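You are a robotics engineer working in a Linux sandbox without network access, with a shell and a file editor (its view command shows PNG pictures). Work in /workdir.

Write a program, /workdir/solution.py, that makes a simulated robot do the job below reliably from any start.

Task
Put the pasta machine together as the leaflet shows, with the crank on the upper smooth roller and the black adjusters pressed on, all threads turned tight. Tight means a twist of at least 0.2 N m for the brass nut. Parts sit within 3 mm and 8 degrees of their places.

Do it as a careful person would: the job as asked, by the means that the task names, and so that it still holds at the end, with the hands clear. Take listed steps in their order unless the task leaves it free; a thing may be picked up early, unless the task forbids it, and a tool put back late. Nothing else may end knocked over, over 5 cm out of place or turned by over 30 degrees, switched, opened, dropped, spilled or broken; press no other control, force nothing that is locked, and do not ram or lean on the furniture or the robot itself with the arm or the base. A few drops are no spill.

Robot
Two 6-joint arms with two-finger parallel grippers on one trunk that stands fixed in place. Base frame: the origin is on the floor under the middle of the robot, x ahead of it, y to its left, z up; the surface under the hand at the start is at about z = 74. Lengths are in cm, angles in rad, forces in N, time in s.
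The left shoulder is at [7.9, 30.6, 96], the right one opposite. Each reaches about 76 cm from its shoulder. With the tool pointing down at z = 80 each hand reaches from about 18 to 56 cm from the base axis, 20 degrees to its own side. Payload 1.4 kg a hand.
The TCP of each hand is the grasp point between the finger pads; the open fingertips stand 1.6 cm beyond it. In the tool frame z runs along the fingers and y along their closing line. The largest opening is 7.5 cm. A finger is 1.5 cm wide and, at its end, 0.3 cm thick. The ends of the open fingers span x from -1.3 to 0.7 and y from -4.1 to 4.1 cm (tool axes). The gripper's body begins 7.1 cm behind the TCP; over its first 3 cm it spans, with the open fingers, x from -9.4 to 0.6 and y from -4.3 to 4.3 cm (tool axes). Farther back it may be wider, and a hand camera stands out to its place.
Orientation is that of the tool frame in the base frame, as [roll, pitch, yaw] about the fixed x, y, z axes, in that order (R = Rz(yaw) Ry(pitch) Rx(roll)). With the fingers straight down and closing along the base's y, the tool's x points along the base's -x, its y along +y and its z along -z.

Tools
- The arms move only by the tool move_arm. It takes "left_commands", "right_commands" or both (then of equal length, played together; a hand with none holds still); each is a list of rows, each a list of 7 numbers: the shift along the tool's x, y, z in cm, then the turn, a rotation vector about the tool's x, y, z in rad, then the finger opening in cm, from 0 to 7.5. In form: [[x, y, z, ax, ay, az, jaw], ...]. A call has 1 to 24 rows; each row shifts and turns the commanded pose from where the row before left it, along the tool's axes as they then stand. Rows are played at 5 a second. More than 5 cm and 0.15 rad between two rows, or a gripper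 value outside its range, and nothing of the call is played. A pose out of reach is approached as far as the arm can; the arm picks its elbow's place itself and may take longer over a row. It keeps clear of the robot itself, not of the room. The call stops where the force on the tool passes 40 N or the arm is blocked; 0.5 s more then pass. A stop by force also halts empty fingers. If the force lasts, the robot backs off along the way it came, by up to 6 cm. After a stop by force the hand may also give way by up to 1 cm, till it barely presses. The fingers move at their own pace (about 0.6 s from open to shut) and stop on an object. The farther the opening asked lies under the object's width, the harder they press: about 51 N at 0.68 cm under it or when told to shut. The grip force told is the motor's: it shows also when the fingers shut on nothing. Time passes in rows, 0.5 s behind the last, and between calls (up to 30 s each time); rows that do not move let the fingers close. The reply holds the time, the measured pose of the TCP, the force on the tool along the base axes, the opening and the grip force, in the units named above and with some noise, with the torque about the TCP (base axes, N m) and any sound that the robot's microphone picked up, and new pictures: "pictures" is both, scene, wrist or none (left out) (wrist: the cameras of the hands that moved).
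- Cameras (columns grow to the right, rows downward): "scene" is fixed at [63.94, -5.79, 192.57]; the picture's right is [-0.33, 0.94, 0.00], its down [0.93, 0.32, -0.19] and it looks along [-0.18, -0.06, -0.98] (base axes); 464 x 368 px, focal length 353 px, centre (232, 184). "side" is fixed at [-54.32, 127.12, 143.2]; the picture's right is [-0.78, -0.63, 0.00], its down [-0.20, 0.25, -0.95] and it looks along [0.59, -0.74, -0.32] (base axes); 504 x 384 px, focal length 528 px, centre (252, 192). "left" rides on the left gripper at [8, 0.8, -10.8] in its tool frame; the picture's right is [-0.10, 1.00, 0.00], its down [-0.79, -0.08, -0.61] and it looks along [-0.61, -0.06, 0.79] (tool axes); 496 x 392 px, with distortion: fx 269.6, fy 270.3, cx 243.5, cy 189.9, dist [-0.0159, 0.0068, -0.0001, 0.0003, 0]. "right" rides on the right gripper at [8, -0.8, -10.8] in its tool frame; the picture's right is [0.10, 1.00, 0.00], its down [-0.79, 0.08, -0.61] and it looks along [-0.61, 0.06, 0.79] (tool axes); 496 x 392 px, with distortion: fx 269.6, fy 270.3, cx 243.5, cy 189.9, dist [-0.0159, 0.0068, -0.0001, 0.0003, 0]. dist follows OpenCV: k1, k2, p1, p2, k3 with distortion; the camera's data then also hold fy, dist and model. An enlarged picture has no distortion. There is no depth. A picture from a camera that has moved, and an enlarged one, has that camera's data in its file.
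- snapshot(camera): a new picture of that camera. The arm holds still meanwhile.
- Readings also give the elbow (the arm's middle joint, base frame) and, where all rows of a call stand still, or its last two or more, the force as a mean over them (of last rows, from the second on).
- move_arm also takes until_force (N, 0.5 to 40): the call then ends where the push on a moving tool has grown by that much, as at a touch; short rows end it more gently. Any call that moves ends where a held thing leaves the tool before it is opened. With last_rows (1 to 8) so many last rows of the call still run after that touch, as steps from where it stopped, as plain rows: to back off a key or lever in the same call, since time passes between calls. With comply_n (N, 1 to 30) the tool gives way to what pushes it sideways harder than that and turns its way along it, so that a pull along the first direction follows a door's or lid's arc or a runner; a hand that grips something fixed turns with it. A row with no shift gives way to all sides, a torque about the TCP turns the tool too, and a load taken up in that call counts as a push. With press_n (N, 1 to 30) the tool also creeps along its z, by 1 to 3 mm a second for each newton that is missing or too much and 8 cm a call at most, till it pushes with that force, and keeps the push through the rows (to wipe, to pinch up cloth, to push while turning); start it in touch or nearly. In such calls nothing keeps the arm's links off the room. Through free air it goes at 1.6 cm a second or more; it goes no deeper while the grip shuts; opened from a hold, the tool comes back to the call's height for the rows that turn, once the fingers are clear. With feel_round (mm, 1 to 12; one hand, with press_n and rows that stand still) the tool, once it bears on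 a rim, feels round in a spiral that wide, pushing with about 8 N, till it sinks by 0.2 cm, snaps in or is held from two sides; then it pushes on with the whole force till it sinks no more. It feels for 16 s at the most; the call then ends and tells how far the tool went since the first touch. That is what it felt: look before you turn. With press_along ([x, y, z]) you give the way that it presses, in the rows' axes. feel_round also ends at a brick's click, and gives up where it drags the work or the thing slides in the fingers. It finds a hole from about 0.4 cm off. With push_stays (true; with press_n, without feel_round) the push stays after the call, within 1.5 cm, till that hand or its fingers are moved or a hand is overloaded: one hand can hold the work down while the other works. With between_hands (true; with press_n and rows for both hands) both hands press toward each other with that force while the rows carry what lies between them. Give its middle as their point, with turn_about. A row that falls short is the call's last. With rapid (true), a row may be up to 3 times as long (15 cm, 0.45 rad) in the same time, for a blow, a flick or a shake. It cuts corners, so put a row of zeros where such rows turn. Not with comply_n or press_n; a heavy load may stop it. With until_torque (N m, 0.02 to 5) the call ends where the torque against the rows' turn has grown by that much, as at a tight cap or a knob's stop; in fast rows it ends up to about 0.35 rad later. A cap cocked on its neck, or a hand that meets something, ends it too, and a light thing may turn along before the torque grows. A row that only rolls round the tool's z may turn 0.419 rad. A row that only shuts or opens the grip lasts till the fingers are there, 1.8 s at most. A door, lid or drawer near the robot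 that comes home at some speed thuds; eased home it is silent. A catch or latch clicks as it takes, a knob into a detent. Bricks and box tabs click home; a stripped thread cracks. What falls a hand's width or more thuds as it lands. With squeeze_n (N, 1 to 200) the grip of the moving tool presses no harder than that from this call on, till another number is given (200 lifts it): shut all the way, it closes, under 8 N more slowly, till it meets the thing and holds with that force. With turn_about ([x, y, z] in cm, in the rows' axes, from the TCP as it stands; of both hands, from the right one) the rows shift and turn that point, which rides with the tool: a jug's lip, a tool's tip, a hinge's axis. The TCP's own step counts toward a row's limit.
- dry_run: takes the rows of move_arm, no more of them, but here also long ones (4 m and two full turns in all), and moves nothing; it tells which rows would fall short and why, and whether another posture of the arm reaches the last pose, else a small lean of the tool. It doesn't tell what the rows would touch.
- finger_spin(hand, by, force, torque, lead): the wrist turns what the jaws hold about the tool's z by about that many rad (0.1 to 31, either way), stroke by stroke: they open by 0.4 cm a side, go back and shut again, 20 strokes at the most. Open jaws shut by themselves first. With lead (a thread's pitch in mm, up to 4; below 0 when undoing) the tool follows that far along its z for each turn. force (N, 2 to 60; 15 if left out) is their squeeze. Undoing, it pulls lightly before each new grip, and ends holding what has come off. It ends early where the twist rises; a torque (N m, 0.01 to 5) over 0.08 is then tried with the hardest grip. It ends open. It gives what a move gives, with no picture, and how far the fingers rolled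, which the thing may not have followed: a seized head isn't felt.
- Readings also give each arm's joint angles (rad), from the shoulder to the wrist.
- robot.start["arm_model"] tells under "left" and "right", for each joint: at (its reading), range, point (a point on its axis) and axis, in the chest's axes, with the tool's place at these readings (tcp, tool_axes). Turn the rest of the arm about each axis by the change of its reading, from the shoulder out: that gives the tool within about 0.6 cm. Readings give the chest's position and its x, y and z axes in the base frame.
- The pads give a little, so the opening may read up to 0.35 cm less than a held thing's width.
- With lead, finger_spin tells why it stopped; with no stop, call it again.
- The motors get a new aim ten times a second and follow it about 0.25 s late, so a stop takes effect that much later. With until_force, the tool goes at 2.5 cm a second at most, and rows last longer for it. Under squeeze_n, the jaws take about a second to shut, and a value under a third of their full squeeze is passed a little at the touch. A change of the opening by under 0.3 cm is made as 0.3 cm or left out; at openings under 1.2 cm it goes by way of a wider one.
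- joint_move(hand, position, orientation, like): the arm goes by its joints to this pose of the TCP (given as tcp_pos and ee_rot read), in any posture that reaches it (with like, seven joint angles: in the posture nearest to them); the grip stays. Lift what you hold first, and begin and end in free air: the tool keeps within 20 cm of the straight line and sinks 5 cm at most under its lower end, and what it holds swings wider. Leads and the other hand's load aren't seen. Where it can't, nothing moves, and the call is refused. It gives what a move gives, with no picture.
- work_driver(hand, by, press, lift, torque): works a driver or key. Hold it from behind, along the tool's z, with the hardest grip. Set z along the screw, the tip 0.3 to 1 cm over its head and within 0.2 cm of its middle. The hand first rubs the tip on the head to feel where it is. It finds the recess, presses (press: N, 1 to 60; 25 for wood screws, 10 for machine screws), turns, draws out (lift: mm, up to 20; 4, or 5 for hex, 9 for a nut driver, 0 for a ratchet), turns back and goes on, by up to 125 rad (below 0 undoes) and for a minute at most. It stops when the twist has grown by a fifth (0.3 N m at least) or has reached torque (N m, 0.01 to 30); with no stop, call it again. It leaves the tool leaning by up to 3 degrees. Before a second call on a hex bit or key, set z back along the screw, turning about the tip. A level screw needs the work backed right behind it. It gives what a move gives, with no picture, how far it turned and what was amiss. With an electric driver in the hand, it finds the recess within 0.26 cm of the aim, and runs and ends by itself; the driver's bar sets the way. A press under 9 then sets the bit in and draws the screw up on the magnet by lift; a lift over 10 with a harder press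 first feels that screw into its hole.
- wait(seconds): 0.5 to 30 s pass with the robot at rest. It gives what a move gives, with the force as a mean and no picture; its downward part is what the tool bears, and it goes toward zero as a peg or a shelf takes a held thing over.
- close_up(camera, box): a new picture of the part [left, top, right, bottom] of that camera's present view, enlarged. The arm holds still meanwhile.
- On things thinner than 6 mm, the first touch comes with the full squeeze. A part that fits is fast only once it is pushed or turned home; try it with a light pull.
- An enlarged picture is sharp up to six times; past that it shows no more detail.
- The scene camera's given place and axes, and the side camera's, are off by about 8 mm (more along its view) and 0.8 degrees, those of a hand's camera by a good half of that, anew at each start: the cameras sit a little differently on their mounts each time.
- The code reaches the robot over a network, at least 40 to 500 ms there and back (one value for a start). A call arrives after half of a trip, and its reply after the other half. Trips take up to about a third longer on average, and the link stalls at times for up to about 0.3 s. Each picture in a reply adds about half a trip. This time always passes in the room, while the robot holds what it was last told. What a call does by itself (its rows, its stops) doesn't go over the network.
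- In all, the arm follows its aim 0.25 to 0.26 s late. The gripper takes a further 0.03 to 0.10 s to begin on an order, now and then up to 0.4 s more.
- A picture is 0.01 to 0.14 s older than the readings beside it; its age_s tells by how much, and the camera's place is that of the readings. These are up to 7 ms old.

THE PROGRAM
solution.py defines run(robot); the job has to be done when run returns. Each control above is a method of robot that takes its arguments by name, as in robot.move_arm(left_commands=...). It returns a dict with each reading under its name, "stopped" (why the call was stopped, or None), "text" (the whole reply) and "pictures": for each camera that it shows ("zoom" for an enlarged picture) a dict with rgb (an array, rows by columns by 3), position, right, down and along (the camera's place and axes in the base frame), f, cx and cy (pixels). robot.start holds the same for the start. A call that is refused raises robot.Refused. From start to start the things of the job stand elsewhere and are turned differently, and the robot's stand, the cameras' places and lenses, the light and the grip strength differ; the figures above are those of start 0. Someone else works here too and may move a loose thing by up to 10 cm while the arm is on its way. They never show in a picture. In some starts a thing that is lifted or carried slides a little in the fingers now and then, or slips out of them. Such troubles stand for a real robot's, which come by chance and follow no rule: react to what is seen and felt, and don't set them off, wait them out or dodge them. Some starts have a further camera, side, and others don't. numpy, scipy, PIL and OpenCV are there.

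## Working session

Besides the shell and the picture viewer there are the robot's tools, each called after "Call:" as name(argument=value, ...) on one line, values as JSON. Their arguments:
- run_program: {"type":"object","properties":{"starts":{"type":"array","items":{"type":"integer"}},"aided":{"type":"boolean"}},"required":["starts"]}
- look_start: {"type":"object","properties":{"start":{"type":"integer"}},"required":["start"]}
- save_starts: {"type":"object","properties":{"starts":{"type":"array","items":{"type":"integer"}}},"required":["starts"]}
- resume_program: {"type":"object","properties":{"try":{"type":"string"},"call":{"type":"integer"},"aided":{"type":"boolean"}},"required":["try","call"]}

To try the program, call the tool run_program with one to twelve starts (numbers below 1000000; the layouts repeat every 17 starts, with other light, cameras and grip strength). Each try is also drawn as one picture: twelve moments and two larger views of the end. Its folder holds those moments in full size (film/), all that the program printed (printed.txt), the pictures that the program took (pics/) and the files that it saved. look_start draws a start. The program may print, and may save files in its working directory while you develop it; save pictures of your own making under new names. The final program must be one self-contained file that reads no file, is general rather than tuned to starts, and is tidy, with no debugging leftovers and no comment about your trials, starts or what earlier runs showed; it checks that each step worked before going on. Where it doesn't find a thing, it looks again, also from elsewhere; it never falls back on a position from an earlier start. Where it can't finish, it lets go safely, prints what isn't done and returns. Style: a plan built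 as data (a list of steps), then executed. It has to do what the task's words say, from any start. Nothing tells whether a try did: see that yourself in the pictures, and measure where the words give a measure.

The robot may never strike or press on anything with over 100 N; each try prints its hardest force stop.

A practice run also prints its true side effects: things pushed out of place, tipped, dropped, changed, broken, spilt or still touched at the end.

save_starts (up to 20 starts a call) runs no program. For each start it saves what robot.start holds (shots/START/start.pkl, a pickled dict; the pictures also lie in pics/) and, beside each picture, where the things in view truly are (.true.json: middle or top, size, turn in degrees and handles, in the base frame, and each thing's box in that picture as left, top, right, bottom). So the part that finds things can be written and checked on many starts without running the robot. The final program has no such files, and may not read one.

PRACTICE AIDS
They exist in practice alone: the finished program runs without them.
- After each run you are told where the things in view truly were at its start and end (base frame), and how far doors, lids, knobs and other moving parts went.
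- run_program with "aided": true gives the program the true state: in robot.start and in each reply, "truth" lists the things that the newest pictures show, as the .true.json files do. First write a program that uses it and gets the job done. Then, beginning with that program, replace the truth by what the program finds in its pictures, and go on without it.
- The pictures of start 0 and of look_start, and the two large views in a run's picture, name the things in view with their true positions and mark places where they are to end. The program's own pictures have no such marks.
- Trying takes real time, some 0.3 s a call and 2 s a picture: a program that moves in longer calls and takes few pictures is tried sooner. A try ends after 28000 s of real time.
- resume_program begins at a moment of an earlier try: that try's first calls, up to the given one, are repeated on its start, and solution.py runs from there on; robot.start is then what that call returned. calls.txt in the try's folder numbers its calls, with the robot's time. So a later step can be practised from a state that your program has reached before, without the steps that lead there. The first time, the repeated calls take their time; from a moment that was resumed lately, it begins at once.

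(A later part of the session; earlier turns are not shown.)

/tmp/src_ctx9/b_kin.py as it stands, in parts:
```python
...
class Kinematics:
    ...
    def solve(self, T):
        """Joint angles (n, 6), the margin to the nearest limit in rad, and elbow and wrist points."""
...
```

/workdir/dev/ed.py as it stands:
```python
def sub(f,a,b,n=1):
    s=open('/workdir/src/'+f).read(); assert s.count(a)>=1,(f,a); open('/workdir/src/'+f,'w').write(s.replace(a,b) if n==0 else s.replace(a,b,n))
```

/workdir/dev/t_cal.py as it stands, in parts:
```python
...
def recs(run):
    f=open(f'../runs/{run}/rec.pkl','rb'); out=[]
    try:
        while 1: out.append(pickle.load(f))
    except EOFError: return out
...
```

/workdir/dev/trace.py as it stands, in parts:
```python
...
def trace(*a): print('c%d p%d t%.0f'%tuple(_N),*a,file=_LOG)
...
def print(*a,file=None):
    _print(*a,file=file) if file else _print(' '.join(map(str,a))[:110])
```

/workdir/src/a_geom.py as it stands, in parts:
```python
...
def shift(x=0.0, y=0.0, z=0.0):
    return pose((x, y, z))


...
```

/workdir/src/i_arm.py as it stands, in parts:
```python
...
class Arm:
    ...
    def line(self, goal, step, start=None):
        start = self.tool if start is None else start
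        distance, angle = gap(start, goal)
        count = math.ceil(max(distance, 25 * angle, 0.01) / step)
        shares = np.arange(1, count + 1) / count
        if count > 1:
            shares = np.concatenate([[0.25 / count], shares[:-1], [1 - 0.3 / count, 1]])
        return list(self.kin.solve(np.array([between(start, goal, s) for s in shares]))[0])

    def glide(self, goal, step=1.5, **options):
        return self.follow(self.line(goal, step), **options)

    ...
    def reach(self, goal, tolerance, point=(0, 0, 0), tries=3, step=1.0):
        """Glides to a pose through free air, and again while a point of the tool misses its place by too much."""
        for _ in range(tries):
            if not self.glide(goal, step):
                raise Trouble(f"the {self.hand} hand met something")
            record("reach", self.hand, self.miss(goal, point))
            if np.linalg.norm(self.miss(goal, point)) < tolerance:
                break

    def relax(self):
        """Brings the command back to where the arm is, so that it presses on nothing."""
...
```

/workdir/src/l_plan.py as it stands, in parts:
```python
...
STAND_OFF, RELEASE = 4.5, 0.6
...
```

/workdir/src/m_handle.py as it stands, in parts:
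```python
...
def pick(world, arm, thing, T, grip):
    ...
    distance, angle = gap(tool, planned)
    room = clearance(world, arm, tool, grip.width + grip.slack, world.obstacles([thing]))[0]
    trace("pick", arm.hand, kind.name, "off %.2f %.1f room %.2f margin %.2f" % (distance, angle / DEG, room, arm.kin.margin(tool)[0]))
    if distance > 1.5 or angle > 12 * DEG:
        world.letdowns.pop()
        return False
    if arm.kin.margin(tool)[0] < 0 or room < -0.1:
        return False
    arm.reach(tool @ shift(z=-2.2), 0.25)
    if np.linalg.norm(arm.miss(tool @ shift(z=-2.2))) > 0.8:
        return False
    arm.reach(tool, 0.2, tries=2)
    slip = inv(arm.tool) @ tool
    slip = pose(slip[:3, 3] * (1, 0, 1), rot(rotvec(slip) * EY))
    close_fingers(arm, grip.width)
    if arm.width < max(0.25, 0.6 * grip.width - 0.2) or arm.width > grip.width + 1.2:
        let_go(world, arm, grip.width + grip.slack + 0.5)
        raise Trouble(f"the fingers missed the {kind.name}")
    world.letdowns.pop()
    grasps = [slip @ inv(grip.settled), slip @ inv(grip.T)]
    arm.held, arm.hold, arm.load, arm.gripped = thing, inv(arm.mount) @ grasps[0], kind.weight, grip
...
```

```bash
cd /workdir; python3 - <<'E'
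import pickle,numpy as np
np.set_printoptions(precision=2,suppress=True,linewidth=200)
f=open('runs/052_start65/rec.pkl','rb'); R=[]
while True:
    try: R.append(pickle.load(f))
    except Exception as e: print(repr(e)); break
k=[i for i,x in enumerate(R) if x[0]=='reach']
for i in k: print(i,R[i])
E
cat runs/052_start65/printed.txt | tail -20; cat dev/t_cal.py | head -40
```

```text
EOFError('Ran out of input')
29 ('reach', 'right', array([0.13, 0.09, 0.22]))
31 ('reach', 'right', array([-0.08, -0.17, -0.09]))
33 ('reach', 'right', array([0.05, 0.07, 0.21]))
35 ('reach', 'right', array([-0.36,  0.04, -0.22]))
41 ('reach', 'right', array([-0.02,  0.15, -0.04]))
43 ('reach', 'right', array([ 0.07,  0.09, -0.02]))
50 ('reach', 'left', array([-0.06,  0.04, -0.3 ]))
52 ('reach', 'left', array([-0.02,  0.2 ,  0.02]))
54 ('reach', 'left', array([-0.04,  0.33, -0.32]))
56 ('reach', 'left', array([ 0.01,  0.17, -0.01]))
62 ('reach', 'left', array([ 0.06, -0.17,  0.03]))
64 ('reach', 'left', array([-0.92,  0.05, -1.95]))
66 ('reach', 'left', array([-0.56, -0.04, -1.24]))
the fingers missed the slide block
no hand can get at the slide block
no hand can get at the slide block
no hand can get at the slide block
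no hand can get at the slide block
from lib import *
import lib
cv2.setNumThreads(1)
lib.record=lambda *a:None; lib.snap=lambda *a:None; lib.trace=lambda *a:None
def recs(run):
    f=open(f'../runs/{run}/rec.pkl','rb'); out=[]
    try:
        while 1: out.append(pickle.load(f))
    except EOFError: return out
def restore(f):
    class U(pickle.Unpickler):
        def persistent_load(s,n): return None if n=='ROBOT' else eval(n)
        def find_class(s,m,n): return globals()[n] if n in globals() and not m.startswith(('numpy','copy')) else super().find_class(m,n)
    return U(open(f,'rb')).load()
def load_view(f):
    d=pickle.load(open(f,'rb')); v=View.__new__(View); v.rgb=cv2.imdecode(d['rgb'],1); v.f,v.c,v.size,v.T=d['f'],d['c'],d['size'],d['T']; v.maps={}; v.paints=None; return v
def looks(run):
    L=[l.split() for l in open(f'../runs/{run}/log.txt') if ' sight ' in l]; R=[a for a in recs(run) if a[0]=='sight']; out={}
    for l,a in zip(L,R):
        if a[1]: out[int(l[0][1:])]=a
    return out
def first_state(run): return restore(sorted(glob.glob(f'../runs/{run}/state_*.pkl'),key=lambda f:int(f.split('_')[-1][:-4]))[0])
def broad(run):
    w=first_state(run); res=[]
    for c,a in list(looks(run).items())[:12]:
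        v=load_view(f'../runs/{run}/ov/{c:04d}_machine.pkl'); v.T=a[2]; arm=w.arms[a[1][0]]
        others=[(hand_shape(7.5),v.T@inv(arm.mount))]; t0=time.time()
        body=Body(BASE.shape,Unknown(np.eye(4),spread(.6,2.0),(0,0,4))); best=None
        for T in [np.eye(4)]+scatter(v,BASE.shape,np.eye(4),spread(.5,1.8),np.array([0,0,4.]),others):
            b=Body(BASE.shape,Unknown(np.eye(4),spread(.8,2.5),(0,0,4))); b.where.T=T
            fit([(v,None)],[b]+[Body(s,P,matched=False) for s,P in others],(6,4,3,3,2))
            if best is None or b.support>best.support: best=b
        o=best.where.offset
        res.append('%.2f>%.2f(%.1f,%.1f)'%(a[4],best.support,np.linalg.norm(o[:3]),np.linalg.norm(o[3:])/DEG))
    print(run[4:],' '.join(res),'%.1fs'%(time.time()-t0),flush=True)
def replay(run):
    w=first_state(run); res=[]; t0=time.time(); log=[]
    for t in w.things: t.fell=False
    lib.trace=lambda *a: log.append(a[2].split())
    for c,a in list(looks(run).items())[:12]:
```

View /workdir/runs/052_start65/film/06_241s.png

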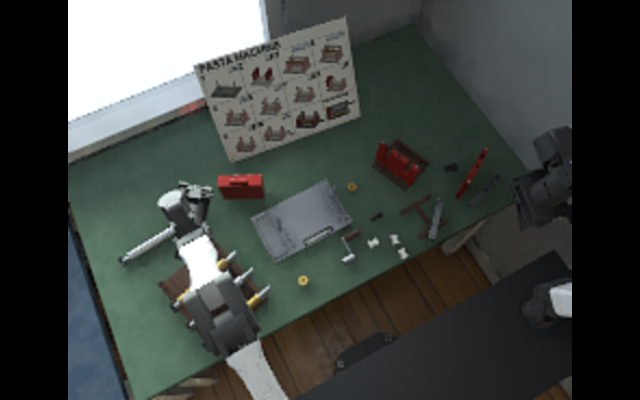

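```bash
cd /workdir/dev; python3 - <<'E'
from t_cal import *
np.set_printoptions(precision=3,suppress=True,linewidth=200)
R=recs('052_start65')
for i in range(58,69):
    if R[i][0]=='friction':
        _,hand,read,way,own,lead,pred,mv,miss,n,rest=R[i]
        print(i,'read',read,'\n   lead',lead*1e3,'pred',pred*1e3,'miss',miss*1e3,n)
    else: print(i,R[i][:3])
E
cat ../src/b_kin.py; cat ../src/d_tool.py; sed -n 1,60p ../src/k_motion.py
```

```text
58 read [ 0.913  0.677  1.997 -0.349  1.868  0.202] 
   lead [  2.007  26.243   5.317 -15.654   9.559  10.656] pred [  6.983  25.057  13.509 -18.344  16.629  16.163] miss [-6.002  1.19  -8.618  2.985 -7.046 -5.714] 19
59 read [ 0.903  0.739  1.986 -0.394  1.855  0.19 ] 
   lead [ -6.509  24.449 -15.528 -27.309 -15.509 -10.385] pred [ -6.787  26.373 -18.533 -15.792 -16.522 -14.902] miss [  0.296  -2.03    3.31  -11.679   1.324   4.679] 4
60 read [-0.036  1.198  1.054 -0.08   1.295 -0.63 ] 
   lead [ -1.354  32.542  15.392 -19.813 -12.876 -14.503] pred [ -6.538  30.129   8.036 -22.249 -15.602 -10.696] miss [ 6.538  2.54   7.71   2.557  2.817 -3.954] 24
61 read [-0.017  1.322  0.862 -0.005  1.326 -0.614] 
   lead [  9.153  34.554 -25.327  22.853  19.007  15.994] pred [  6.02   33.087 -22.264  23.168  15.675  14.526] miss [ 3.305  1.518 -3.139 -0.383  3.633  1.509] 5
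62 ('reach', 'left', array([ 0.059, -0.172,  0.029]))
63 read [-0.002  1.497  0.497  0.141  1.342 -0.602] 
   lead [ 7.21  32.28  26.725 12.426 15.066 10.374] pred [  8.795  35.201 -25.951  23.035  18.757  15.897] miss [ -1.66   -2.998  54.983 -10.916  -3.944  -5.015] 5
64 ('reach', 'left', array([-0.918,  0.051, -1.954]))
65 read [-0.008  1.487  0.531  0.129  1.337 -0.607] 
   lead [ -4.868 -38.421  35.845 -18.879 -18.489 -16.251] pred [ -5.032 -42.073  14.85  -19.796 -15.19  -14.534] miss [-0.365  4.25  22.012  0.398 -3.677 -2.275] 5
66 ('reach', 'left', array([-0.56 , -0.04 , -1.242]))
67 read [ 1.463 -0.375  2.046  1.415  1.611 -0.03 ] 
   lead [ 13.11  -16.297  20.501  13.65   14.994  20.136] pred [  7.175 -12.022  23.504   9.608  15.254  11.162] miss [ 6.159 -4.588 -3.181  4.914 -0.116  9.228] 29
68 read [ 1.461 -0.389  2.042  1.414  1.584  0.014] 
   lead [  6.014 -11.032  18.189  17.092  17.43   10.927] pred [  7.13  -17.279  11.476  17.556  16.768  15.252] miss [-1.202  6.764  6.978  0.342  1.166 -4.183] 16
# ---------------------------------------------------------------- arm kinematics

class Kinematics:
    """Closed-form model of one arm: swivel, shoulder, elbow, wrist pitch, wrist roll, tool spin."""

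    UPPER, FORE, FORE_BEND = 26.4, math.hypot(24.5, 6.0), math.atan2(24.5, 6.0)
    OUTSET, NECK, REACH, CRANK, STRAIGHTEST = 2.0, 7.4, 16.63, 4.4, 0.4
    HOME = np.diag([-1.0, 1.0, -1.0])

    def __init__(self, start, hand):
        model = start["arm_model"][hand]
        chest = np.array(start["chest position"], float)
        self.root = np.array([model["point"][0][0], model["point"][0][1], model["point"][1][2]]) + chest
        self.side = -1.0 if hand == "left" else 1.0
        self.limits = np.array([model["range"][i] for i in (0, 1, 3, 4, 5, 6)])
        self.least = np.where(np.arange(6) == 2, self.STRAIGHTEST, self.limits[:, 0])

    def solve(self, T):
        """Joint angles (n, 6), the margin to the nearest limit in rad, and elbow and wrist points."""
        T = np.asarray(T).reshape(-1, 4, 4)
        R = T[:, :3, :3]
        centre = T[:, :3, 3] - self.REACH * R[:, :, 2] - self.CRANK * R[:, :, 0] - self.root
        swivel = np.arctan2(centre[:, 1], centre[:, 0])
        c, s = np.cos(swivel)[:, None], np.sin(swivel)[:, None]
        B = R @ self.HOME
        M0, M1, M2 = c * B[:, 0] + s * B[:, 1], c * B[:, 1] - s * B[:, 0], B[:, 2]
        pitch = np.arctan2(M0[:, 2], M2[:, 2])
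        roll = -np.arcsin(np.clip(M1[:, 2], -1, 1))
        spin = np.arctan2(M1[:, 0], M1[:, 1])
        r = np.hypot(centre[:, 0], centre[:, 1]) - self.OUTSET + self.NECK * np.sin(pitch)
        z = centre[:, 2] + self.NECK * np.cos(pitch)
        span = np.hypot(r, z)
        cos = (span ** 2 - self.UPPER ** 2 - self.FORE ** 2) / (2 * self.UPPER * self.FORE)
        bend = np.arccos(np.clip(cos, -1, 1))
        shoulder = np.arctan2(r, z) - np.arctan2(self.FORE * np.sin(bend), self.UPPER + self.FORE * np.cos(bend))
        elbow = bend - self.FORE_BEND + math.pi / 2
        q = np.stack([self.side * swivel, shoulder, elbow, pitch - shoulder - elbow + math.pi,
                      math.pi / 2 - self.side * roll, -self.side * spin], 1)
        margin = np.minimum(q - self.limits[:, 0], self.limits[:, 1] - q).min(1)
        margin = np.minimum(margin, np.where(cos < 1, bend - 0.25, -0.25 - (span - self.UPPER - self.FORE) / 10))
        out = np.concatenate([c, s, 0 * c], 1)
        joint = lambda radius, height: self.root + (radius[:, None] + self.OUTSET) * out + height[:, None] * EZ
        points = np.stack([joint(self.UPPER * np.sin(shoulder), self.UPPER * np.cos(shoulder)), joint(r, z),
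                           centre + self.root], 1)
        return q, margin, points

    def margin(self, T):
        return self.solve(T)[1]

    def chain(self, q):
        """The tool's pose, and a point on each joint's axis and the axis."""
        pitch = q[1] + q[2] + q[3] - math.pi
        fore = q[1] + q[2] - math.pi / 2 + self.FORE_BEND
        swivel = rot(EZ * self.side * q[0])
        out, across = swivel[:, 0], swivel[:, 1]
        shoulder = self.root + self.OUTSET * out
        elbow = shoulder + self.UPPER * (math.sin(q[1]) * out + math.cos(q[1]) * EZ)
        wrist = elbow + self.FORE * (math.sin(fore) * out + math.cos(fore) * EZ)
        neck = swivel @ rot(EY * pitch)
        centre = wrist - self.NECK * neck[:, 2]
        R = neck @ rot(EX * self.side * (math.pi / 2 - q[4])) @ rot(-EZ * self.side * q[5]) @ self.HOME
        axes = np.array([self.side * EZ, across, across, across, -self.side * neck[:, 0], self.side * R[:, 2]])
        T = pose(centre + self.REACH * R[:, 2] + self.CRANK * R[:, 0], R)
        return T, np.array([self.root, shoulder, elbow, wrist, centre, centre]), axes

    def forward(self, q):
        return self.chain(q)[0]

    def jacobian(self, q, point):
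        """Shift of a point that rides on the tool, and the turn, per rad of each joint (6 x 6)."""
        _, origins, axes = self.chain(q)
        return np.vstack([np.cross(axes, point - origins).T, axes.T])

    def holding_torque(self, q):
        """What the motors give to carry the arm's own weight, in N m."""
        T, origins, axes = self.chain(q)
        masses = ((1, 1.2, (origins[1] + origins[2]) / 2), (2, 0.85, (origins[2] + origins[3]) / 2), (3, 0.45, origins[3]),
                  (4, 0.4, origins[4]), (5, 0.7, apply(T, (-self.CRANK, 0, -10))))
        return sum((np.arange(6) <= link) * np.cross(axes, at - origins)[:, 2] * mass * 0.0981 for link, mass, at in masses)


def read_pose(reply, hand):
    return pose(reply[hand + "_tcp_pos"], Rotation.from_euler("xyz", reply[hand + "_ee_rot"]).as_matrix())


def read_joints(reply, hand):
    return np.array(reply[hand + "_joint angles"], float)[[0, 1, 3, 4, 5, 6]]
# ---------------------------------------------------------------- the gripper

FIN_Z = (-4.8, -4.0, -3.0, -2.0, -1.0, 0.0, 1.6)
FIN_BACK = (-8.6, -6.4, -4.9, -3.8, -2.9, -2.0, -0.6)
FIN_THICK = (2.9, 2.4, 1.9, 1.35, 0.85, 0.5, 0.3)
FIN_FRONT, WIDEST, LINK_RADIUS = 0.65, 7.5, 4.8


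def finger_balls():
    """Balls (x, y, z, radius) that fill one finger, with its inner face at y = 0."""
    balls = []
    for z in (1.45, 0.95, 0.35, -0.35, -1.15, -2.05, -3.05, -4.2):
        radius = np.interp(z, FIN_Z, FIN_THICK) / 2
        front, back = FIN_FRONT - radius, np.interp(z, FIN_Z, FIN_BACK) + radius
        balls += [(x, radius, z, radius) for x in np.linspace(back, front, 1 + math.ceil((front - back) / max(0.6, 1.5 * radius)))]
    return np.array(balls)


FINGER = finger_balls()
PALM = np.array([(x, y, -7.2, 1.45) for x in np.linspace(-8.3, -0.6, 5) for y in np.linspace(-3.2, 3.2, 4)]
                + [(-4.4, 0, -10.5, 3.3), (-4.4, 0, -13.5, 3.4), (-4.4, 0, -16.6, 3.9)] + [(x, 0, -12.3, 1.0) for x in (0, 2, 4, 6)])
WRIST = Shape().block((-8.6, -0.2), (-4.2, 4.2), (-26, -8.3)).block((-0.2, 10), (-2, 2), (-13.6, -10.4)).finish()


def hand_shape(opening):
    """The gripper as it hides things from its own camera."""
    s = Shape().block((-9.4, 0.6), (-4.4, 4.4), (-8.3, -6.1))
    levels = (1.7, 0.8, 0.0, -1.0, -2.0, -3.0, -4.0, -6.2)
    for front, rear in zip(levels, levels[1:]):
        for side in (-1, 1):
            across = side * (opening / 2 - 0.08), side * (opening / 2 + np.interp(rear, FIN_Z, FIN_THICK) + 0.1)
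            s.block((np.interp(rear, FIN_Z, FIN_BACK), FIN_FRONT + 0.1), across, (rear, front))
    return s.finish()


def limb(a, b):
    """Shape and pose of the link between two joints."""
    shape = Shape().rod(2, (0, 0), -4, np.linalg.norm(b - a) + 4, LINK_RADIUS).finish()
    return shape, pose(a, Rotation.align_vectors([b - a], [EZ])[0].as_matrix())


def hand_balls(opening, camera_y=0.0):
    right = FINGER + (0, opening / 2, 0, 0)
    return np.vstack([right, right * (1, -1, 1, 1), PALM, (8.5, camera_y, -11.8, 1.55)])
# ---------------------------------------------------------------- moving about without touching anything

def clearance(world, arm, tools, opening, solids, carried=None):
    """For each tool pose the least distance from arm, hand and carried points to table, things and the other arm."""
    tools = np.reshape(tools, (-1, 4, 4))
    centres, radii = arm.balls(tools, opening)
    own = np.inf
    if carried is not None:
        points = carried @ tools[:, :3, :3].transpose(0, 2, 1) + tools[:, None, :3, 3]
        own = np.linalg.norm(points[:, :, None] - centres[:, None, radii == LINK_RADIUS][:, :, :5], axis=3).min((1, 2)) - LINK_RADIUS - 1
        centres, radii = np.concatenate([centres, points], 1), np.concatenate([radii, np.full(len(carried), 0.3)])
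    right, left = world.sides
    room = np.minimum.reduce([centres[..., 2] - world.level, centres[..., 1] - right, left - centres[..., 1]]) - radii
    small = radii < 2
    for chosen, within in ((small, 4.5), (~small, 8.0)):
        points = centres[:, chosen].reshape(-1, 3)
        distance = solids.distance(points, within).reshape(len(tools), -1) - radii[chosen]
        room[:, chosen] = np.minimum(room[:, chosen], distance)
    return np.minimum(room.min(1), own)


def arm_room(arm, tools):
    other = arm.partner
    mine, radii = arm.balls(tools, arm.width)
    theirs, sizes = other.balls(other.tool, other.width)
    a, b = radii > 1.1, sizes > 1.1
    apart = np.linalg.norm(mine[:, a, None] - theirs[0, b], axis=3) - radii[a, None] - sizes[b]
    return apart.min((1, 2))


def joint_path(arm, corners, pace=1.0):
    """Joint angles row by row along straight pieces, gentle at both ends."""
    dense = np.vstack([np.linspace(a, b, 12, endpoint=False) for a, b in zip(corners, corners[1:])] + [corners[-1]])
    poses = [arm.kin.forward(q) for q in dense]
    rows = np.cumsum([0] + [max(d / 3.6, a / 0.125, 1e-9) for d, a in map(gap, poses, poses[1:])]) / pace
    ease = np.array([0.25, 0.85])
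    marks = np.concatenate([ease, np.linspace(0.85, rows[-1] - 0.85, math.ceil(rows[-1] - 1.7) + 1)[1:-1], rows[-1] - ease[::-1], rows[-1:]]) \
        if rows[-1] > 2.2 else rows[-1] * np.array([0.15, 0.5, 0.85, 1])
    return np.stack([np.interp(marks, rows, column) for column in dense.T], 1)


def route(world, arm, goal, opening, inland=None):
    """Corners in joint space of a way to the goal that keeps clear of everything, or None.

    With inland, a held part stays that far inside the table's edge, or as far as it is at the ends of the way."""
    start, end = arm.q, arm.kin.solve(goal)[0][0]
    solids = world.obstacles()
    carried = apply(arm.grasp, arm.held.shape.outline) if arm.held else None
    room = lambda tools: np.minimum(clearance(world, arm, tools, opening, solids, carried), arm_room(arm, tools) - 2)
    ends = np.array([arm.tool, goal])
    slack = room(ends) - 0.25
    depth = lambda tools: world.inland((tools @ arm.grasp @ pose(arm.held.shape.centre))[:, :3, 3]).min()
    inland = inland and min(inland, depth(ends) - 1.5)

    def drawn_off(q, back, height):
        T = arm.kin.forward(q) @ shift(z=-back)
        straight, margin, _ = arm.kin.solve(np.array([moved(T, (0, 0, height)), T]))
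        if margin[0] > 0.03 or margin[1] < 0:
            return np.clip(straight[0], *arm.kin.limits.T)
        return straight[1] - np.eye(6)[1] * height / max(30.0, np.linalg.norm(T[:2, 3] - arm.kin.root[:2]))
```

```bash
cd /workdir/dev; python3 - <<'E'
from t_cal import *
np.set_printoptions(precision=1,suppress=True,linewidth=200)
rows=[]
for run in sorted(glob.glob('../runs/05[0-2]_*'))+sorted(glob.glob('../runs/048_*')):
    try: R=recs(run.split('/')[-1])
    except Exception as e: continue
    for x in R:
        if x[0]=='friction':
            _,hand,read,way,own,lead,pred,mv,miss,n,rest=x
            if read[2]<0.85 and n<14: rows.append((read[2],mv[2],n,rest,miss[2]*1e3,lead[2]*1e3,pred[2]*1e3,mv[1],miss[1]*1e3,run[-11:]))
rows.sort()
for r in rows[:70]: print('elbow %.2f moved %.2f n %d rest %d miss %.0f lead %.0f pred %.0f | sh mv %.2f miss %.0f %s'%r)
E
```

```text
elbow 0.50 moved -0.37 n 5 rest 1 miss 55 lead 27 pred -26 | sh mv 0.18 miss -3 052_start65
elbow 0.53 moved 0.03 n 5 rest 1 miss 22 lead 36 pred 15 | sh mv -0.01 miss 4 052_start65
elbow 0.53 moved -0.07 n 6 rest 2 miss 9 lead -21 pred -30 | sh mv -0.03 miss 2 048_start92
elbow 0.56 moved -0.31 n 5 rest 1 miss 3 lead -28 pred -31 | sh mv 0.17 miss -4 052_start64
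elbow 0.56 moved -0.56 n 12 rest 2 miss -5 lead -25 pred -20 | sh mv 0.08 miss 12 048_start90
elbow 0.57 moved -0.33 n 5 rest 1 miss 18 lead 0 pred -17 | sh mv 0.18 miss -5 052_start99
elbow 0.57 moved -0.02 n 1 rest 1 miss 15 lead -20 pred -35 | sh mv 0.01 miss -7 052_start81
elbow 0.58 moved 0.00 n 1 rest 1 miss 14 lead 29 pred 16 | sh mv -0.00 miss -4 052_start99
elbow 0.58 moved 0.02 n 1 rest 1 miss -13 lead -1 pred 12 | sh mv -0.01 miss 3 052_start64
elbow 0.59 moved 0.03 n 5 rest 1 miss -4 lead 11 pred 15 | sh mv 0.03 miss -4 050_start95
elbow 0.59 moved 0.00 n 6 rest 2 miss 31 lead 30 pred -1 | sh mv -0.06 miss -13 052_start64
elbow 0.60 moved -0.28 n 5 rest 1 miss -9 lead -36 pred -27 | sh mv 0.16 miss 6 052_start81
elbow 0.61 moved 0.03 n 6 rest 2 miss -5 lead 13 pred 18 | sh mv -0.07 miss 2 052_start81
elbow 0.61 moved -0.28 n 5 rest 1 miss -7 lead -38 pred -31 | sh mv 0.16 miss 2 052_start98
elbow 0.62 moved -0.02 n 6 rest 2 miss 13 lead -29 pred -41 | sh mv -0.06 miss 2 052_start82
elbow 0.62 moved 0.05 n 6 rest 2 miss -18 lead 10 pred 28 | sh mv -0.08 miss 7 052_start99
elbow 0.62 moved -0.00 n 1 rest 1 miss -6 lead -30 pred -25 | sh mv 0.00 miss 5 048_start92
elbow 0.62 moved -0.06 n 4 rest 1 miss -8 lead -25 pred -18 | sh mv 0.06 miss 10 048_start92
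elbow 0.62 moved 0.01 n 1 rest 1 miss -14 lead -50 pred -37 | sh mv -0.00 miss 6 052_start98
elbow 0.63 moved -0.01 n 6 rest 2 miss -12 lead -34 pred -23 | sh mv -0.06 miss 15 050_start95
elbow 0.64 moved -0.04 n 1 rest 1 miss 19 lead -12 pred -31 | sh mv 0.02 miss -15 050_start95
elbow 0.64 moved -0.03 n 6 rest 2 miss 5 lead -24 pred -29 | sh mv -0.04 miss -1 050_start95
elbow 0.65 moved -0.80 n 9 rest 2 miss -1 lead -23 pred -22 | sh mv 0.46 miss 0 050_start96
elbow 0.65 moved -0.27 n 5 rest 1 miss 0 lead -14 pred -14 | sh mv 0.15 miss -0 052_start82
elbow 0.65 moved -0.25 n 5 rest 1 miss -20 lead -60 pred -40 | sh mv 0.15 miss 9 052_start82
elbow 0.65 moved -0.02 n 6 rest 2 miss 11 lead -18 pred -29 | sh mv -0.05 miss -2 052_start99
elbow 0.66 moved 0.04 n 6 rest 2 miss -9 lead 3 pred 11 | sh mv -0.08 miss 5 052_start98
elbow 0.66 moved -0.09 n 6 rest 2 miss 29 lead 6 pred -22 | sh mv -0.01 miss -18 048_start92
elbow 0.66 moved -0.01 n 1 rest 1 miss 5 lead 10 pred 5 | sh mv 0.03 miss -16 048_start92
elbow 0.67 moved -0.05 n 5 rest 1 miss -0 lead -18 pred -18 | sh mv 0.05 miss 10 048_start92
elbow 0.67 moved -0.02 n 6 rest 2 miss 9 lead -22 pred -31 | sh mv -0.05 miss 1 052_start65
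elbow 0.67 moved 0.02 n 6 rest 2 miss 9 lead 27 pred 18 | sh mv -0.07 miss -2 052_start82
elbow 0.67 moved -0.03 n 1 rest 1 miss 21 lead -13 pred -34 | sh mv 0.01 miss -9 052_start65
elbow 0.68 moved -0.15 n 5 rest 1 miss -20 lead -46 pred -26 | sh mv 0.11 miss 3 050_start95
elbow 0.69 moved 0.02 n 1 rest 1 miss -19 lead 10 pred 28 | sh mv -0.01 miss -2 048_start92
elbow 0.69 moved -1.57 n 11 rest 2 miss 10 lead -7 pred -17 | sh mv 1.03 miss 1 052_start81
elbow 0.69 moved -0.21 n 5 rest 1 miss -23 lead -43 pred -21 | sh mv 0.13 miss 9 052_start99
elbow 0.69 moved -0.21 n 5 rest 1 miss -4 lead -34 pred -30 | sh mv 0.13 miss 5 052_start65
elbow 0.69 moved -0.02 n 6 rest 2 miss -4 lead -32 pred -29 | sh mv -0.06 miss 21 050_start99
elbow 0.70 moved 0.04 n 4 rest 1 miss 26 lead 41 pred 15 | sh mv 0.01 miss -10 048_start89
elbow 0.70 moved -0.25 n 5 rest 1 miss 1 lead -29 pred -30 | sh mv 0.14 miss 1 050_start98
elbow 0.70 moved -0.04 n 6 rest 2 miss 18 lead -19 pred -36 | sh mv -0.04 miss -9 050_start95
elbow 0.70 moved -1.18 n 8 rest 2 miss 5 lead -16 pred -21 | sh mv 0.69 miss -3 050_start96
elbow 0.71 moved -0.25 n 5 rest 1 miss -5 lead -33 pred -28 | sh mv 0.14 miss -2 050_start99
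elbow 0.71 moved -0.02 n 5 rest 1 miss -45 lead -70 pred -27 | sh mv 0.05 miss 20 050_start95
elbow 0.71 moved 0.01 n 1 rest 1 miss -12 lead -44 pred -33 | sh mv -0.01 miss 3 050_start99
elbow 0.72 moved -0.02 n 6 rest 2 miss -3 lead -31 pred -28 | sh mv -0.05 miss 1 050_start95
elbow 0.72 moved -1.60 n 11 rest 2 miss 14 lead 29 pred 15 | sh mv 1.02 miss -12 052_start65
elbow 0.72 moved -0.03 n 6 rest 2 miss 17 lead -28 pred -44 | sh mv -0.04 miss -12 052_start99
elbow 0.72 moved -0.45 n 9 rest 2 miss 14 lead -10 pred -23 | sh mv 0.32 miss -5 050_start97
elbow 0.73 moved -0.38 n 10 rest 2 miss -18 lead -37 pred -21 | sh mv 0.17 miss 33 051_start94
elbow 0.73 moved -0.02 n 1 rest 1 miss -4 lead -22 pred -18 | sh mv -0.00 miss 7 048_start89
elbow 0.73 moved -0.02 n 1 rest 1 miss 17 lead -14 pred -31 | sh mv 0.00 miss -3 050_start95
elbow 0.73 moved -1.07 n 7 rest 2 miss -1 lead -21 pred -20 | sh mv 0.57 miss -3 048_start91
elbow 0.73 moved -1.43 n 9 rest 2 miss -26 lead -44 pred -19 | sh mv 0.87 miss 11 050_start98
elbow 0.74 moved -0.01 n 1 rest 1 miss -10 lead -39 pred -29 | sh mv 0.01 miss 2 050_start95
elbow 0.74 moved -0.01 n 1 rest 1 miss 2 lead -27 pred -29 | sh mv 0.00 miss 1 050_start95
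elbow 0.74 moved -0.05 n 6 rest 2 miss -15 lead -44 pred -29 | sh mv -0.03 miss 10 048_start90
elbow 0.74 moved -0.15 n 5 rest 1 miss 0 lead -26 pred -26 | sh mv 0.12 miss -1 050_start99
elbow 0.74 moved -0.13 n 5 rest 1 miss -3 lead -29 pred -26 | sh mv 0.10 miss 3 050_start95
elbow 0.74 moved -0.26 n 7 rest 2 miss 5 lead 17 pred 12 | sh mv 0.13 miss -8 050_start95
elbow 0.74 moved -0.11 n 4 rest 1 miss 4 lead -31 pred -35 | sh mv 0.07 miss -2 050_start95
elbow 0.74 moved -0.07 n 5 rest 1 miss -20 lead -45 pred -26 | sh mv 0.06 miss 10 050_start95
elbow 0.75 moved 0.05 n 1 rest 1 miss -22 lead 1 pred 23 | sh mv -0.02 miss 6 048_start89
elbow 0.75 moved -0.23 n 5 rest 1 miss 24 lead -9 pred -32 | sh mv 0.14 miss -11 048_start92
elbow 0.75 moved 0.01 n 1 rest 1 miss -2 lead 12 pred 14 | sh mv -0.00 miss -0 050_start95
elbow 0.75 moved -1.05 n 11 rest 2 miss -2 lead -24 pred -22 | sh mv 0.43 miss 5 048_start88
elbow 0.75 moved -1.22 n 11 rest 2 miss 6 lead -6 pred -12 | sh mv 0.56 miss -2 048_start89
elbow 0.76 moved 0.04 n 6 rest 2 miss -16 lead -1 pred 14 | sh mv -0.06 miss -7 050_start99
elbow 0.76 moved -0.68 n 9 rest 2 miss 13 lead -11 pred -24 | sh mv 0.31 miss -9 050_start98
```

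```bash
cd /workdir/dev; python3 - <<'E'
from ed import sub
sub('i_arm.py','''        count = math.ceil(max(distance, 25 * angle, 0.01) / step)
''','''        bend = np.ptp(self.kin.solve(np.array([start, goal]))[0][:, 2])
        count = math.ceil(max(distance, 25 * angle, 20 * bend, 0.01) / step)
''')
sub('i_arm.py','''        """Glides to a pose through free air, and again while a point of the tool misses its place by too much."""''','''        """Glides to a pose through free air, and again while a point of the tool misses its place by too much; gives the miss."""''')
sub('i_arm.py','''            if np.linalg.norm(self.miss(goal, point)) < tolerance:
                break
''','''            if np.linalg.norm(self.miss(goal, point)) < tolerance:
                break
        return np.linalg.norm(self.miss(goal, point))
''')
sub('m_handle.py','''    arm.reach(tool @ shift(z=-2.2), 0.25)
    if np.linalg.norm(arm.miss(tool @ shift(z=-2.2))) > 0.8:
        return False
    arm.reach(tool, 0.2, tries=2)
''','''    if arm.reach(tool @ shift(z=-2.2), 0.25) > 0.8:
        return False
    if arm.reach(tool, 0.2, tries=2) > 0.45 and arm.reach(tool, 0.35) > 0.8:
        trace("POOR: pick miss", arm.miss(tool))
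        arm.glide(tool @ shift(z=-STAND_OFF), 1.2, free=False)
        return False
''')
E
cd ..; grep -n "\.reach(" src/*.py; python3 dev/build.py dev/trace.py; cat src/o_run.py src/n_job.py
```

```text
src/m_handle.py:79:    if arm.reach(tool @ shift(z=-2.2), 0.25) > 0.8:
src/m_handle.py:81:    if arm.reach(tool, 0.2, tries=2) > 0.45 and arm.reach(tool, 0.35) > 0.8:
src/m_seat.py:279:        arm.reach(self.tool(height), 0.2, tries=2)
src/m_thread.py:50:                arm.reach(self.tool(self.angle), 0.25, tries=2)
src/m_thread.py:58:            arm.reach(self.tool(angle), 0.15, tries=2)
src/m_thread.py:106:    arm.reach(screwing.tool(screwing.first), 0.15, tries=2)
src/m_tpress.py:47:    arm.reach(world.machine @ moved(own, -0.8 * way), 0.15, TIP)
src/n_job.py:68:        arm.reach(world.machine @ hold, 0.3, tries=2)
# ---------------------------------------------------------------- the plan

class Step:
    def __init__(self, goal, action, seat=None):
        self.goal, self.action, self.seat = goal, action, seat

    def take(self, world):
        self.action(world, *([self.seat] if self.seat else []))


def make_plan():
    fastenings = {NUT: ("tighten", tighten), ADJUSTER: ("press home", press_home), CRANK: ("settle", settle_crank)}
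    plan = [Step("find the parts", look_over_table),
            Step("learn the errors of the arms", learn_arms),
            Step("bring the base within reach", bring_base_near),
            Step("gather the far parts", gather)]
    for seat in SEATS:
        plan.append(Step(f"fit {seat.name}", install, seat))
        if seat.kind in fastenings:
            verb, action = fastenings[seat.kind]
            plan.append(Step(f"{verb} {seat.name}", action, seat))
    return plan + [Step("draw the hands back", draw_back)]


def draw_back(world):
    for arm in world.arms.values():
        park(world, arm)


def get_clear(world):
    """Takes the strain off the arms, and empty fingers away from whatever they touch."""
    reply = world.robot.wait(seconds=0.5)
    for arm in world.arms.values():
        arm.note(reply)
        if arm.held and arm.width < 0.25:
            lose(world, arm)
        room = clearance(world, arm, arm.tool, arm.width, world.obstacles())[0]
        if not arm.held and room < 0.5:
            let_go(world, arm, max(arm.jaw, arm.width + RELEASE))
        elif arm.adrift and room < 2:
            arm.glide(moved(arm.tool, (0, 0, 3)), 0.9, free=False)


def give_up(world, left):
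    """Puts down what the hands hold, draws them back and says what is not done."""
    try:
        get_clear(world)
        for arm in world.arms.values():
            if arm.held:
                put_away(world, arm)
        draw_back(world)
    except Exception as trouble:
        print(f"while letting go: {trouble}")
    print("not done: " + "; ".join(step.goal for step in left))


def recover(world, step, setbacks):
    """Gets ready for another try: at first with a held part still in hand, later from fresh looks at table and machine."""
    get_clear(world)
    holders = [arm for arm in world.arms.values() if arm.held]
    if not holders or setbacks > 1 or step.action is not install:
        for arm in holders:
            put_away(world, arm)
        look_over_table(world)
    if setbacks > 1:
        for hand in HANDS:
            world.calibration.unsettle(hand)
        learn_arms(world, 2)


MOST_SETBACKS = 8


def run(robot):
    world, plan = World(robot), make_plan()
    carry_out(world, plan, set())


def carry_out(world, plan, done):
    setbacks, upset = dict.fromkeys(plan, 0), False
    while left := [step for step in plan if step not in done or step.seat not in (None, *world.filled)]:
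        step = left[0]
        done -= set(left)
        if setbacks[step] == MOST_SETBACKS:
            return give_up(world, left)
        try:
            if upset:
                recover(world, step, setbacks[step])
                upset = False
                continue
            trace("STEP", step.goal)
            step.take(world)
            done.add(step)
            checkpoint(world, [plan.index(s) for s in done])
        except Exception as trouble:
            print(f"{step.goal}: {trouble}")
            trace("TROUBLE", trouble, "" if isinstance(trouble, Trouble) else traceback.format_exc())
            setbacks[step] += 1
            upset = True
    print("the pasta machine is put together")
# ---------------------------------------------------------------- getting the table ready

def look_over_table(world):
    """Surveys the table, and again with the arms parked otherwise while parts are missing."""
    unseen = clear_the_view(world, False)
    world.survey()
    for _ in range(2):
        if world.unfound() and unseen.any():
            unseen &= clear_the_view(world, unseen)
            world.survey()


def learn_arms(world, looks=6):
    for arm in world.arms.values():
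        calibrate(world, arm, looks)


def swept_by(world, T):
    """The patch of table over which the base slides to this pose."""
    plate = BASE.shape.hulls[0]
    return np.vstack([apply(between(world.machine, T, s), plate) for s in (0, 0.5, 1)])


def in_the_way(world, T, things):
    patch = cv2.convexHull(swept_by(world, T)[:, :2].astype(np.float32))
    depth = lambda t: max(cv2.pointPolygonTest(patch, p[:2].tolist(), True) for p in apply(t.T, t.shape.outline))
    return [t for t in things if depth(t) > -1.6]


def rod_reach(world, T):
    """How far the farther rod is from the shoulder on its side."""
    rods = apply(T, [(-ROD, 0, 0), (ROD, 0, 0)])[:, :2]
    return max(np.linalg.norm(rods - arm.kin.root[:2], axis=1).min() for arm in world.arms.values())


def choose_berth(world):
    """A place for the base where a hand can stand straight over each rod, with little in the way."""
    racks, parts = [t for t in world.loose() if not t.kind.grips], [t for t in world.loose() if t.kind.grips]
    floor = Floor(world, [(t.shape, t.T) for t in racks])
    facing = math.copysign(QUARTER, heading(world.machine))
    places = [pose((x, y, world.level), rot(EZ * (facing + a * DEG))) for x in range(37, 47, 2) for y in np.arange(-9, 10, 1.5) for a in (-12, -6, 0, 6, 12)]

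    def price(T):
        room = floor.room(apply(T, BASE.shape.outline)).min()
        return (20 * len(in_the_way(world, T, racks)) + len(in_the_way(world, T, parts)) + 6 / (room + 0.1)
                + 0.6 * max(0, rod_reach(world, T) - 41) + 0.4 * max(0, 14 - world.inland(T[:3, 3])[0]) + 0.05 * abs(wrap(heading(T) - facing)) / DEG)

    return min((T for T in places if rod_reach(world, T) < 44.5), key=price)


def slide_base(world):
    """Takes the base by its two rods and slides it to its berth."""
    base = Thing(Sighting(BASE, world.machine, None, 1.0))
    ends = [Station(world, base, T, way=(0, 0, 0.1)) for T in (world.machine, world.berth)]
    obstacles = [world.obstacles(), Solids([(BASE.shape, world.berth)])]
    holds = {}
    for h, arm in enumerate(world.arms.values()):
        own = np.array([apply(world.machine, g.T[:3, 3])[1] * arm.kin.side < world.machine[1, 3] * arm.kin.side for g in BASE.grips])
        for end, solids in zip(ends, obstacles):
            end.check(solids, [(h, 0, g) for g in np.flatnonzero(own & np.isfinite(end.costs[h, 0]))])
        costs = np.where(own, ends[0].costs[h, 0] + ends[1].costs[h, 0], np.inf)
        if not np.isfinite(costs.min()):
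            raise Trouble(f"the {arm.hand} hand cannot get at the base")
        holds[arm] = BASE.grips[costs.argmin()].T
    for arm, hold in holds.items():
        travel(world, arm, world.machine @ hold @ shift(z=-STAND_OFF), 3.5, rest=2)
        look_at_machine(world, arm)
        arm.reach(world.machine @ hold, 0.3, tries=2)
    for arm in holds:
        close_fingers(arm, 0.8)
        if arm.width < 0.3:
            raise Trouble(f"the {arm.hand} hand missed its rod")
    rods = {arm: apply(inv(arm.tool), apply(world.machine @ hold, (0, 0, 0))) for arm, hold in holds.items()}
    holds = {arm: inv(world.machine) @ arm.tool for arm in holds}
    now, pull = world.machine, dict.fromkeys(holds, 0.0)
    for _ in range(4):
        count = math.ceil(gap(now, world.berth)[0] / 0.7 + 12 * gap(now, world.berth)[1]) + 2
        rows = {}
        for arm, hold in holds.items():
            path = arm.kin.solve(np.array([between(now, world.berth, (k + 1) / count) @ hold for k in range(count)]))[0]
            pull[arm] += 2.5
            way = (world.berth @ hold - now @ hold)[:3, 3]
            rows[arm] = arm.rows(arm.aims(path, pull[arm] * way / max(1.0, np.linalg.norm(way)))[0])
        play_together(rows)
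        now = pose_from_pair([apply(hold, rods[arm]) for arm, hold in holds.items()], [apply(arm.tool, rods[arm]) for arm in holds], world.level)
        trace("slide", now[:3, 3], heading(now) / DEG, [arm.reply[arm.hand + "_wrist_force"] for arm in holds])
        if gap(now, world.berth)[0] < 0.8 and gap(now, world.berth)[1] < 3 * DEG:
            break
    world.calibration.machine = now
    world.calibration.loosen(0.6, 2)
    for arm in holds:
        arm.relax()
    for arm in holds:
        let_go(world, arm, 3.5)
    world.berth = None


def pose_from_pair(own, found, level):
    """The pose on the table that takes two points of a body to where they were found."""
    angle = lambda pair: math.atan2(*(pair[1] - pair[0])[1::-1])
    R = rot(EZ * (angle(found) - angle(own)))
    return pose((*(np.mean(found, 0) - R @ np.mean(own, 0))[:2], level), R)


def bring_base_near(world):
    for _ in range(3):
        if rod_reach(world, world.machine) < 45:
            return
        world.berth = choose_berth(world)
        trace("berth", world.berth[:3, 3], heading(world.berth) / DEG)
        for thing in in_the_way(world, world.berth, [t for t in world.loose() if t.kind.grips]):
            set_aside(world, thing)
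        checkpoint(world, "cleared")
        slide_base(world)
        look_over_table(world)
        learn_arms(world, 2)
    raise Trouble("the base does not come within reach")


def gather(world):
    """Fetches forward the parts that the growing machine would cut off from the hands, or leave only bad grips on."""
    for thing in [t for t in world.loose() if t.kind.grips and t.kind is not FRAME and t.score > 0.6]:
        last = max(k for k, seat in enumerate(SEATS) if seat.kind is thing.kind)
        gone = {seat.kind for seat in SEATS[:last]} - {thing.kind}
        built = [(seat.kind.shape, world.machine @ seat.T) for seat in SEATS[:last]]
        cost = lambda more: Station(world, thing, thing.T).least_cost(world.obstacles([thing] + [t for t in world.loose() if t.kind in gone], more))
        later = cost(built)
        if later > 7 and later > cost([]) + 1.5:
            set_aside(world, thing)
```

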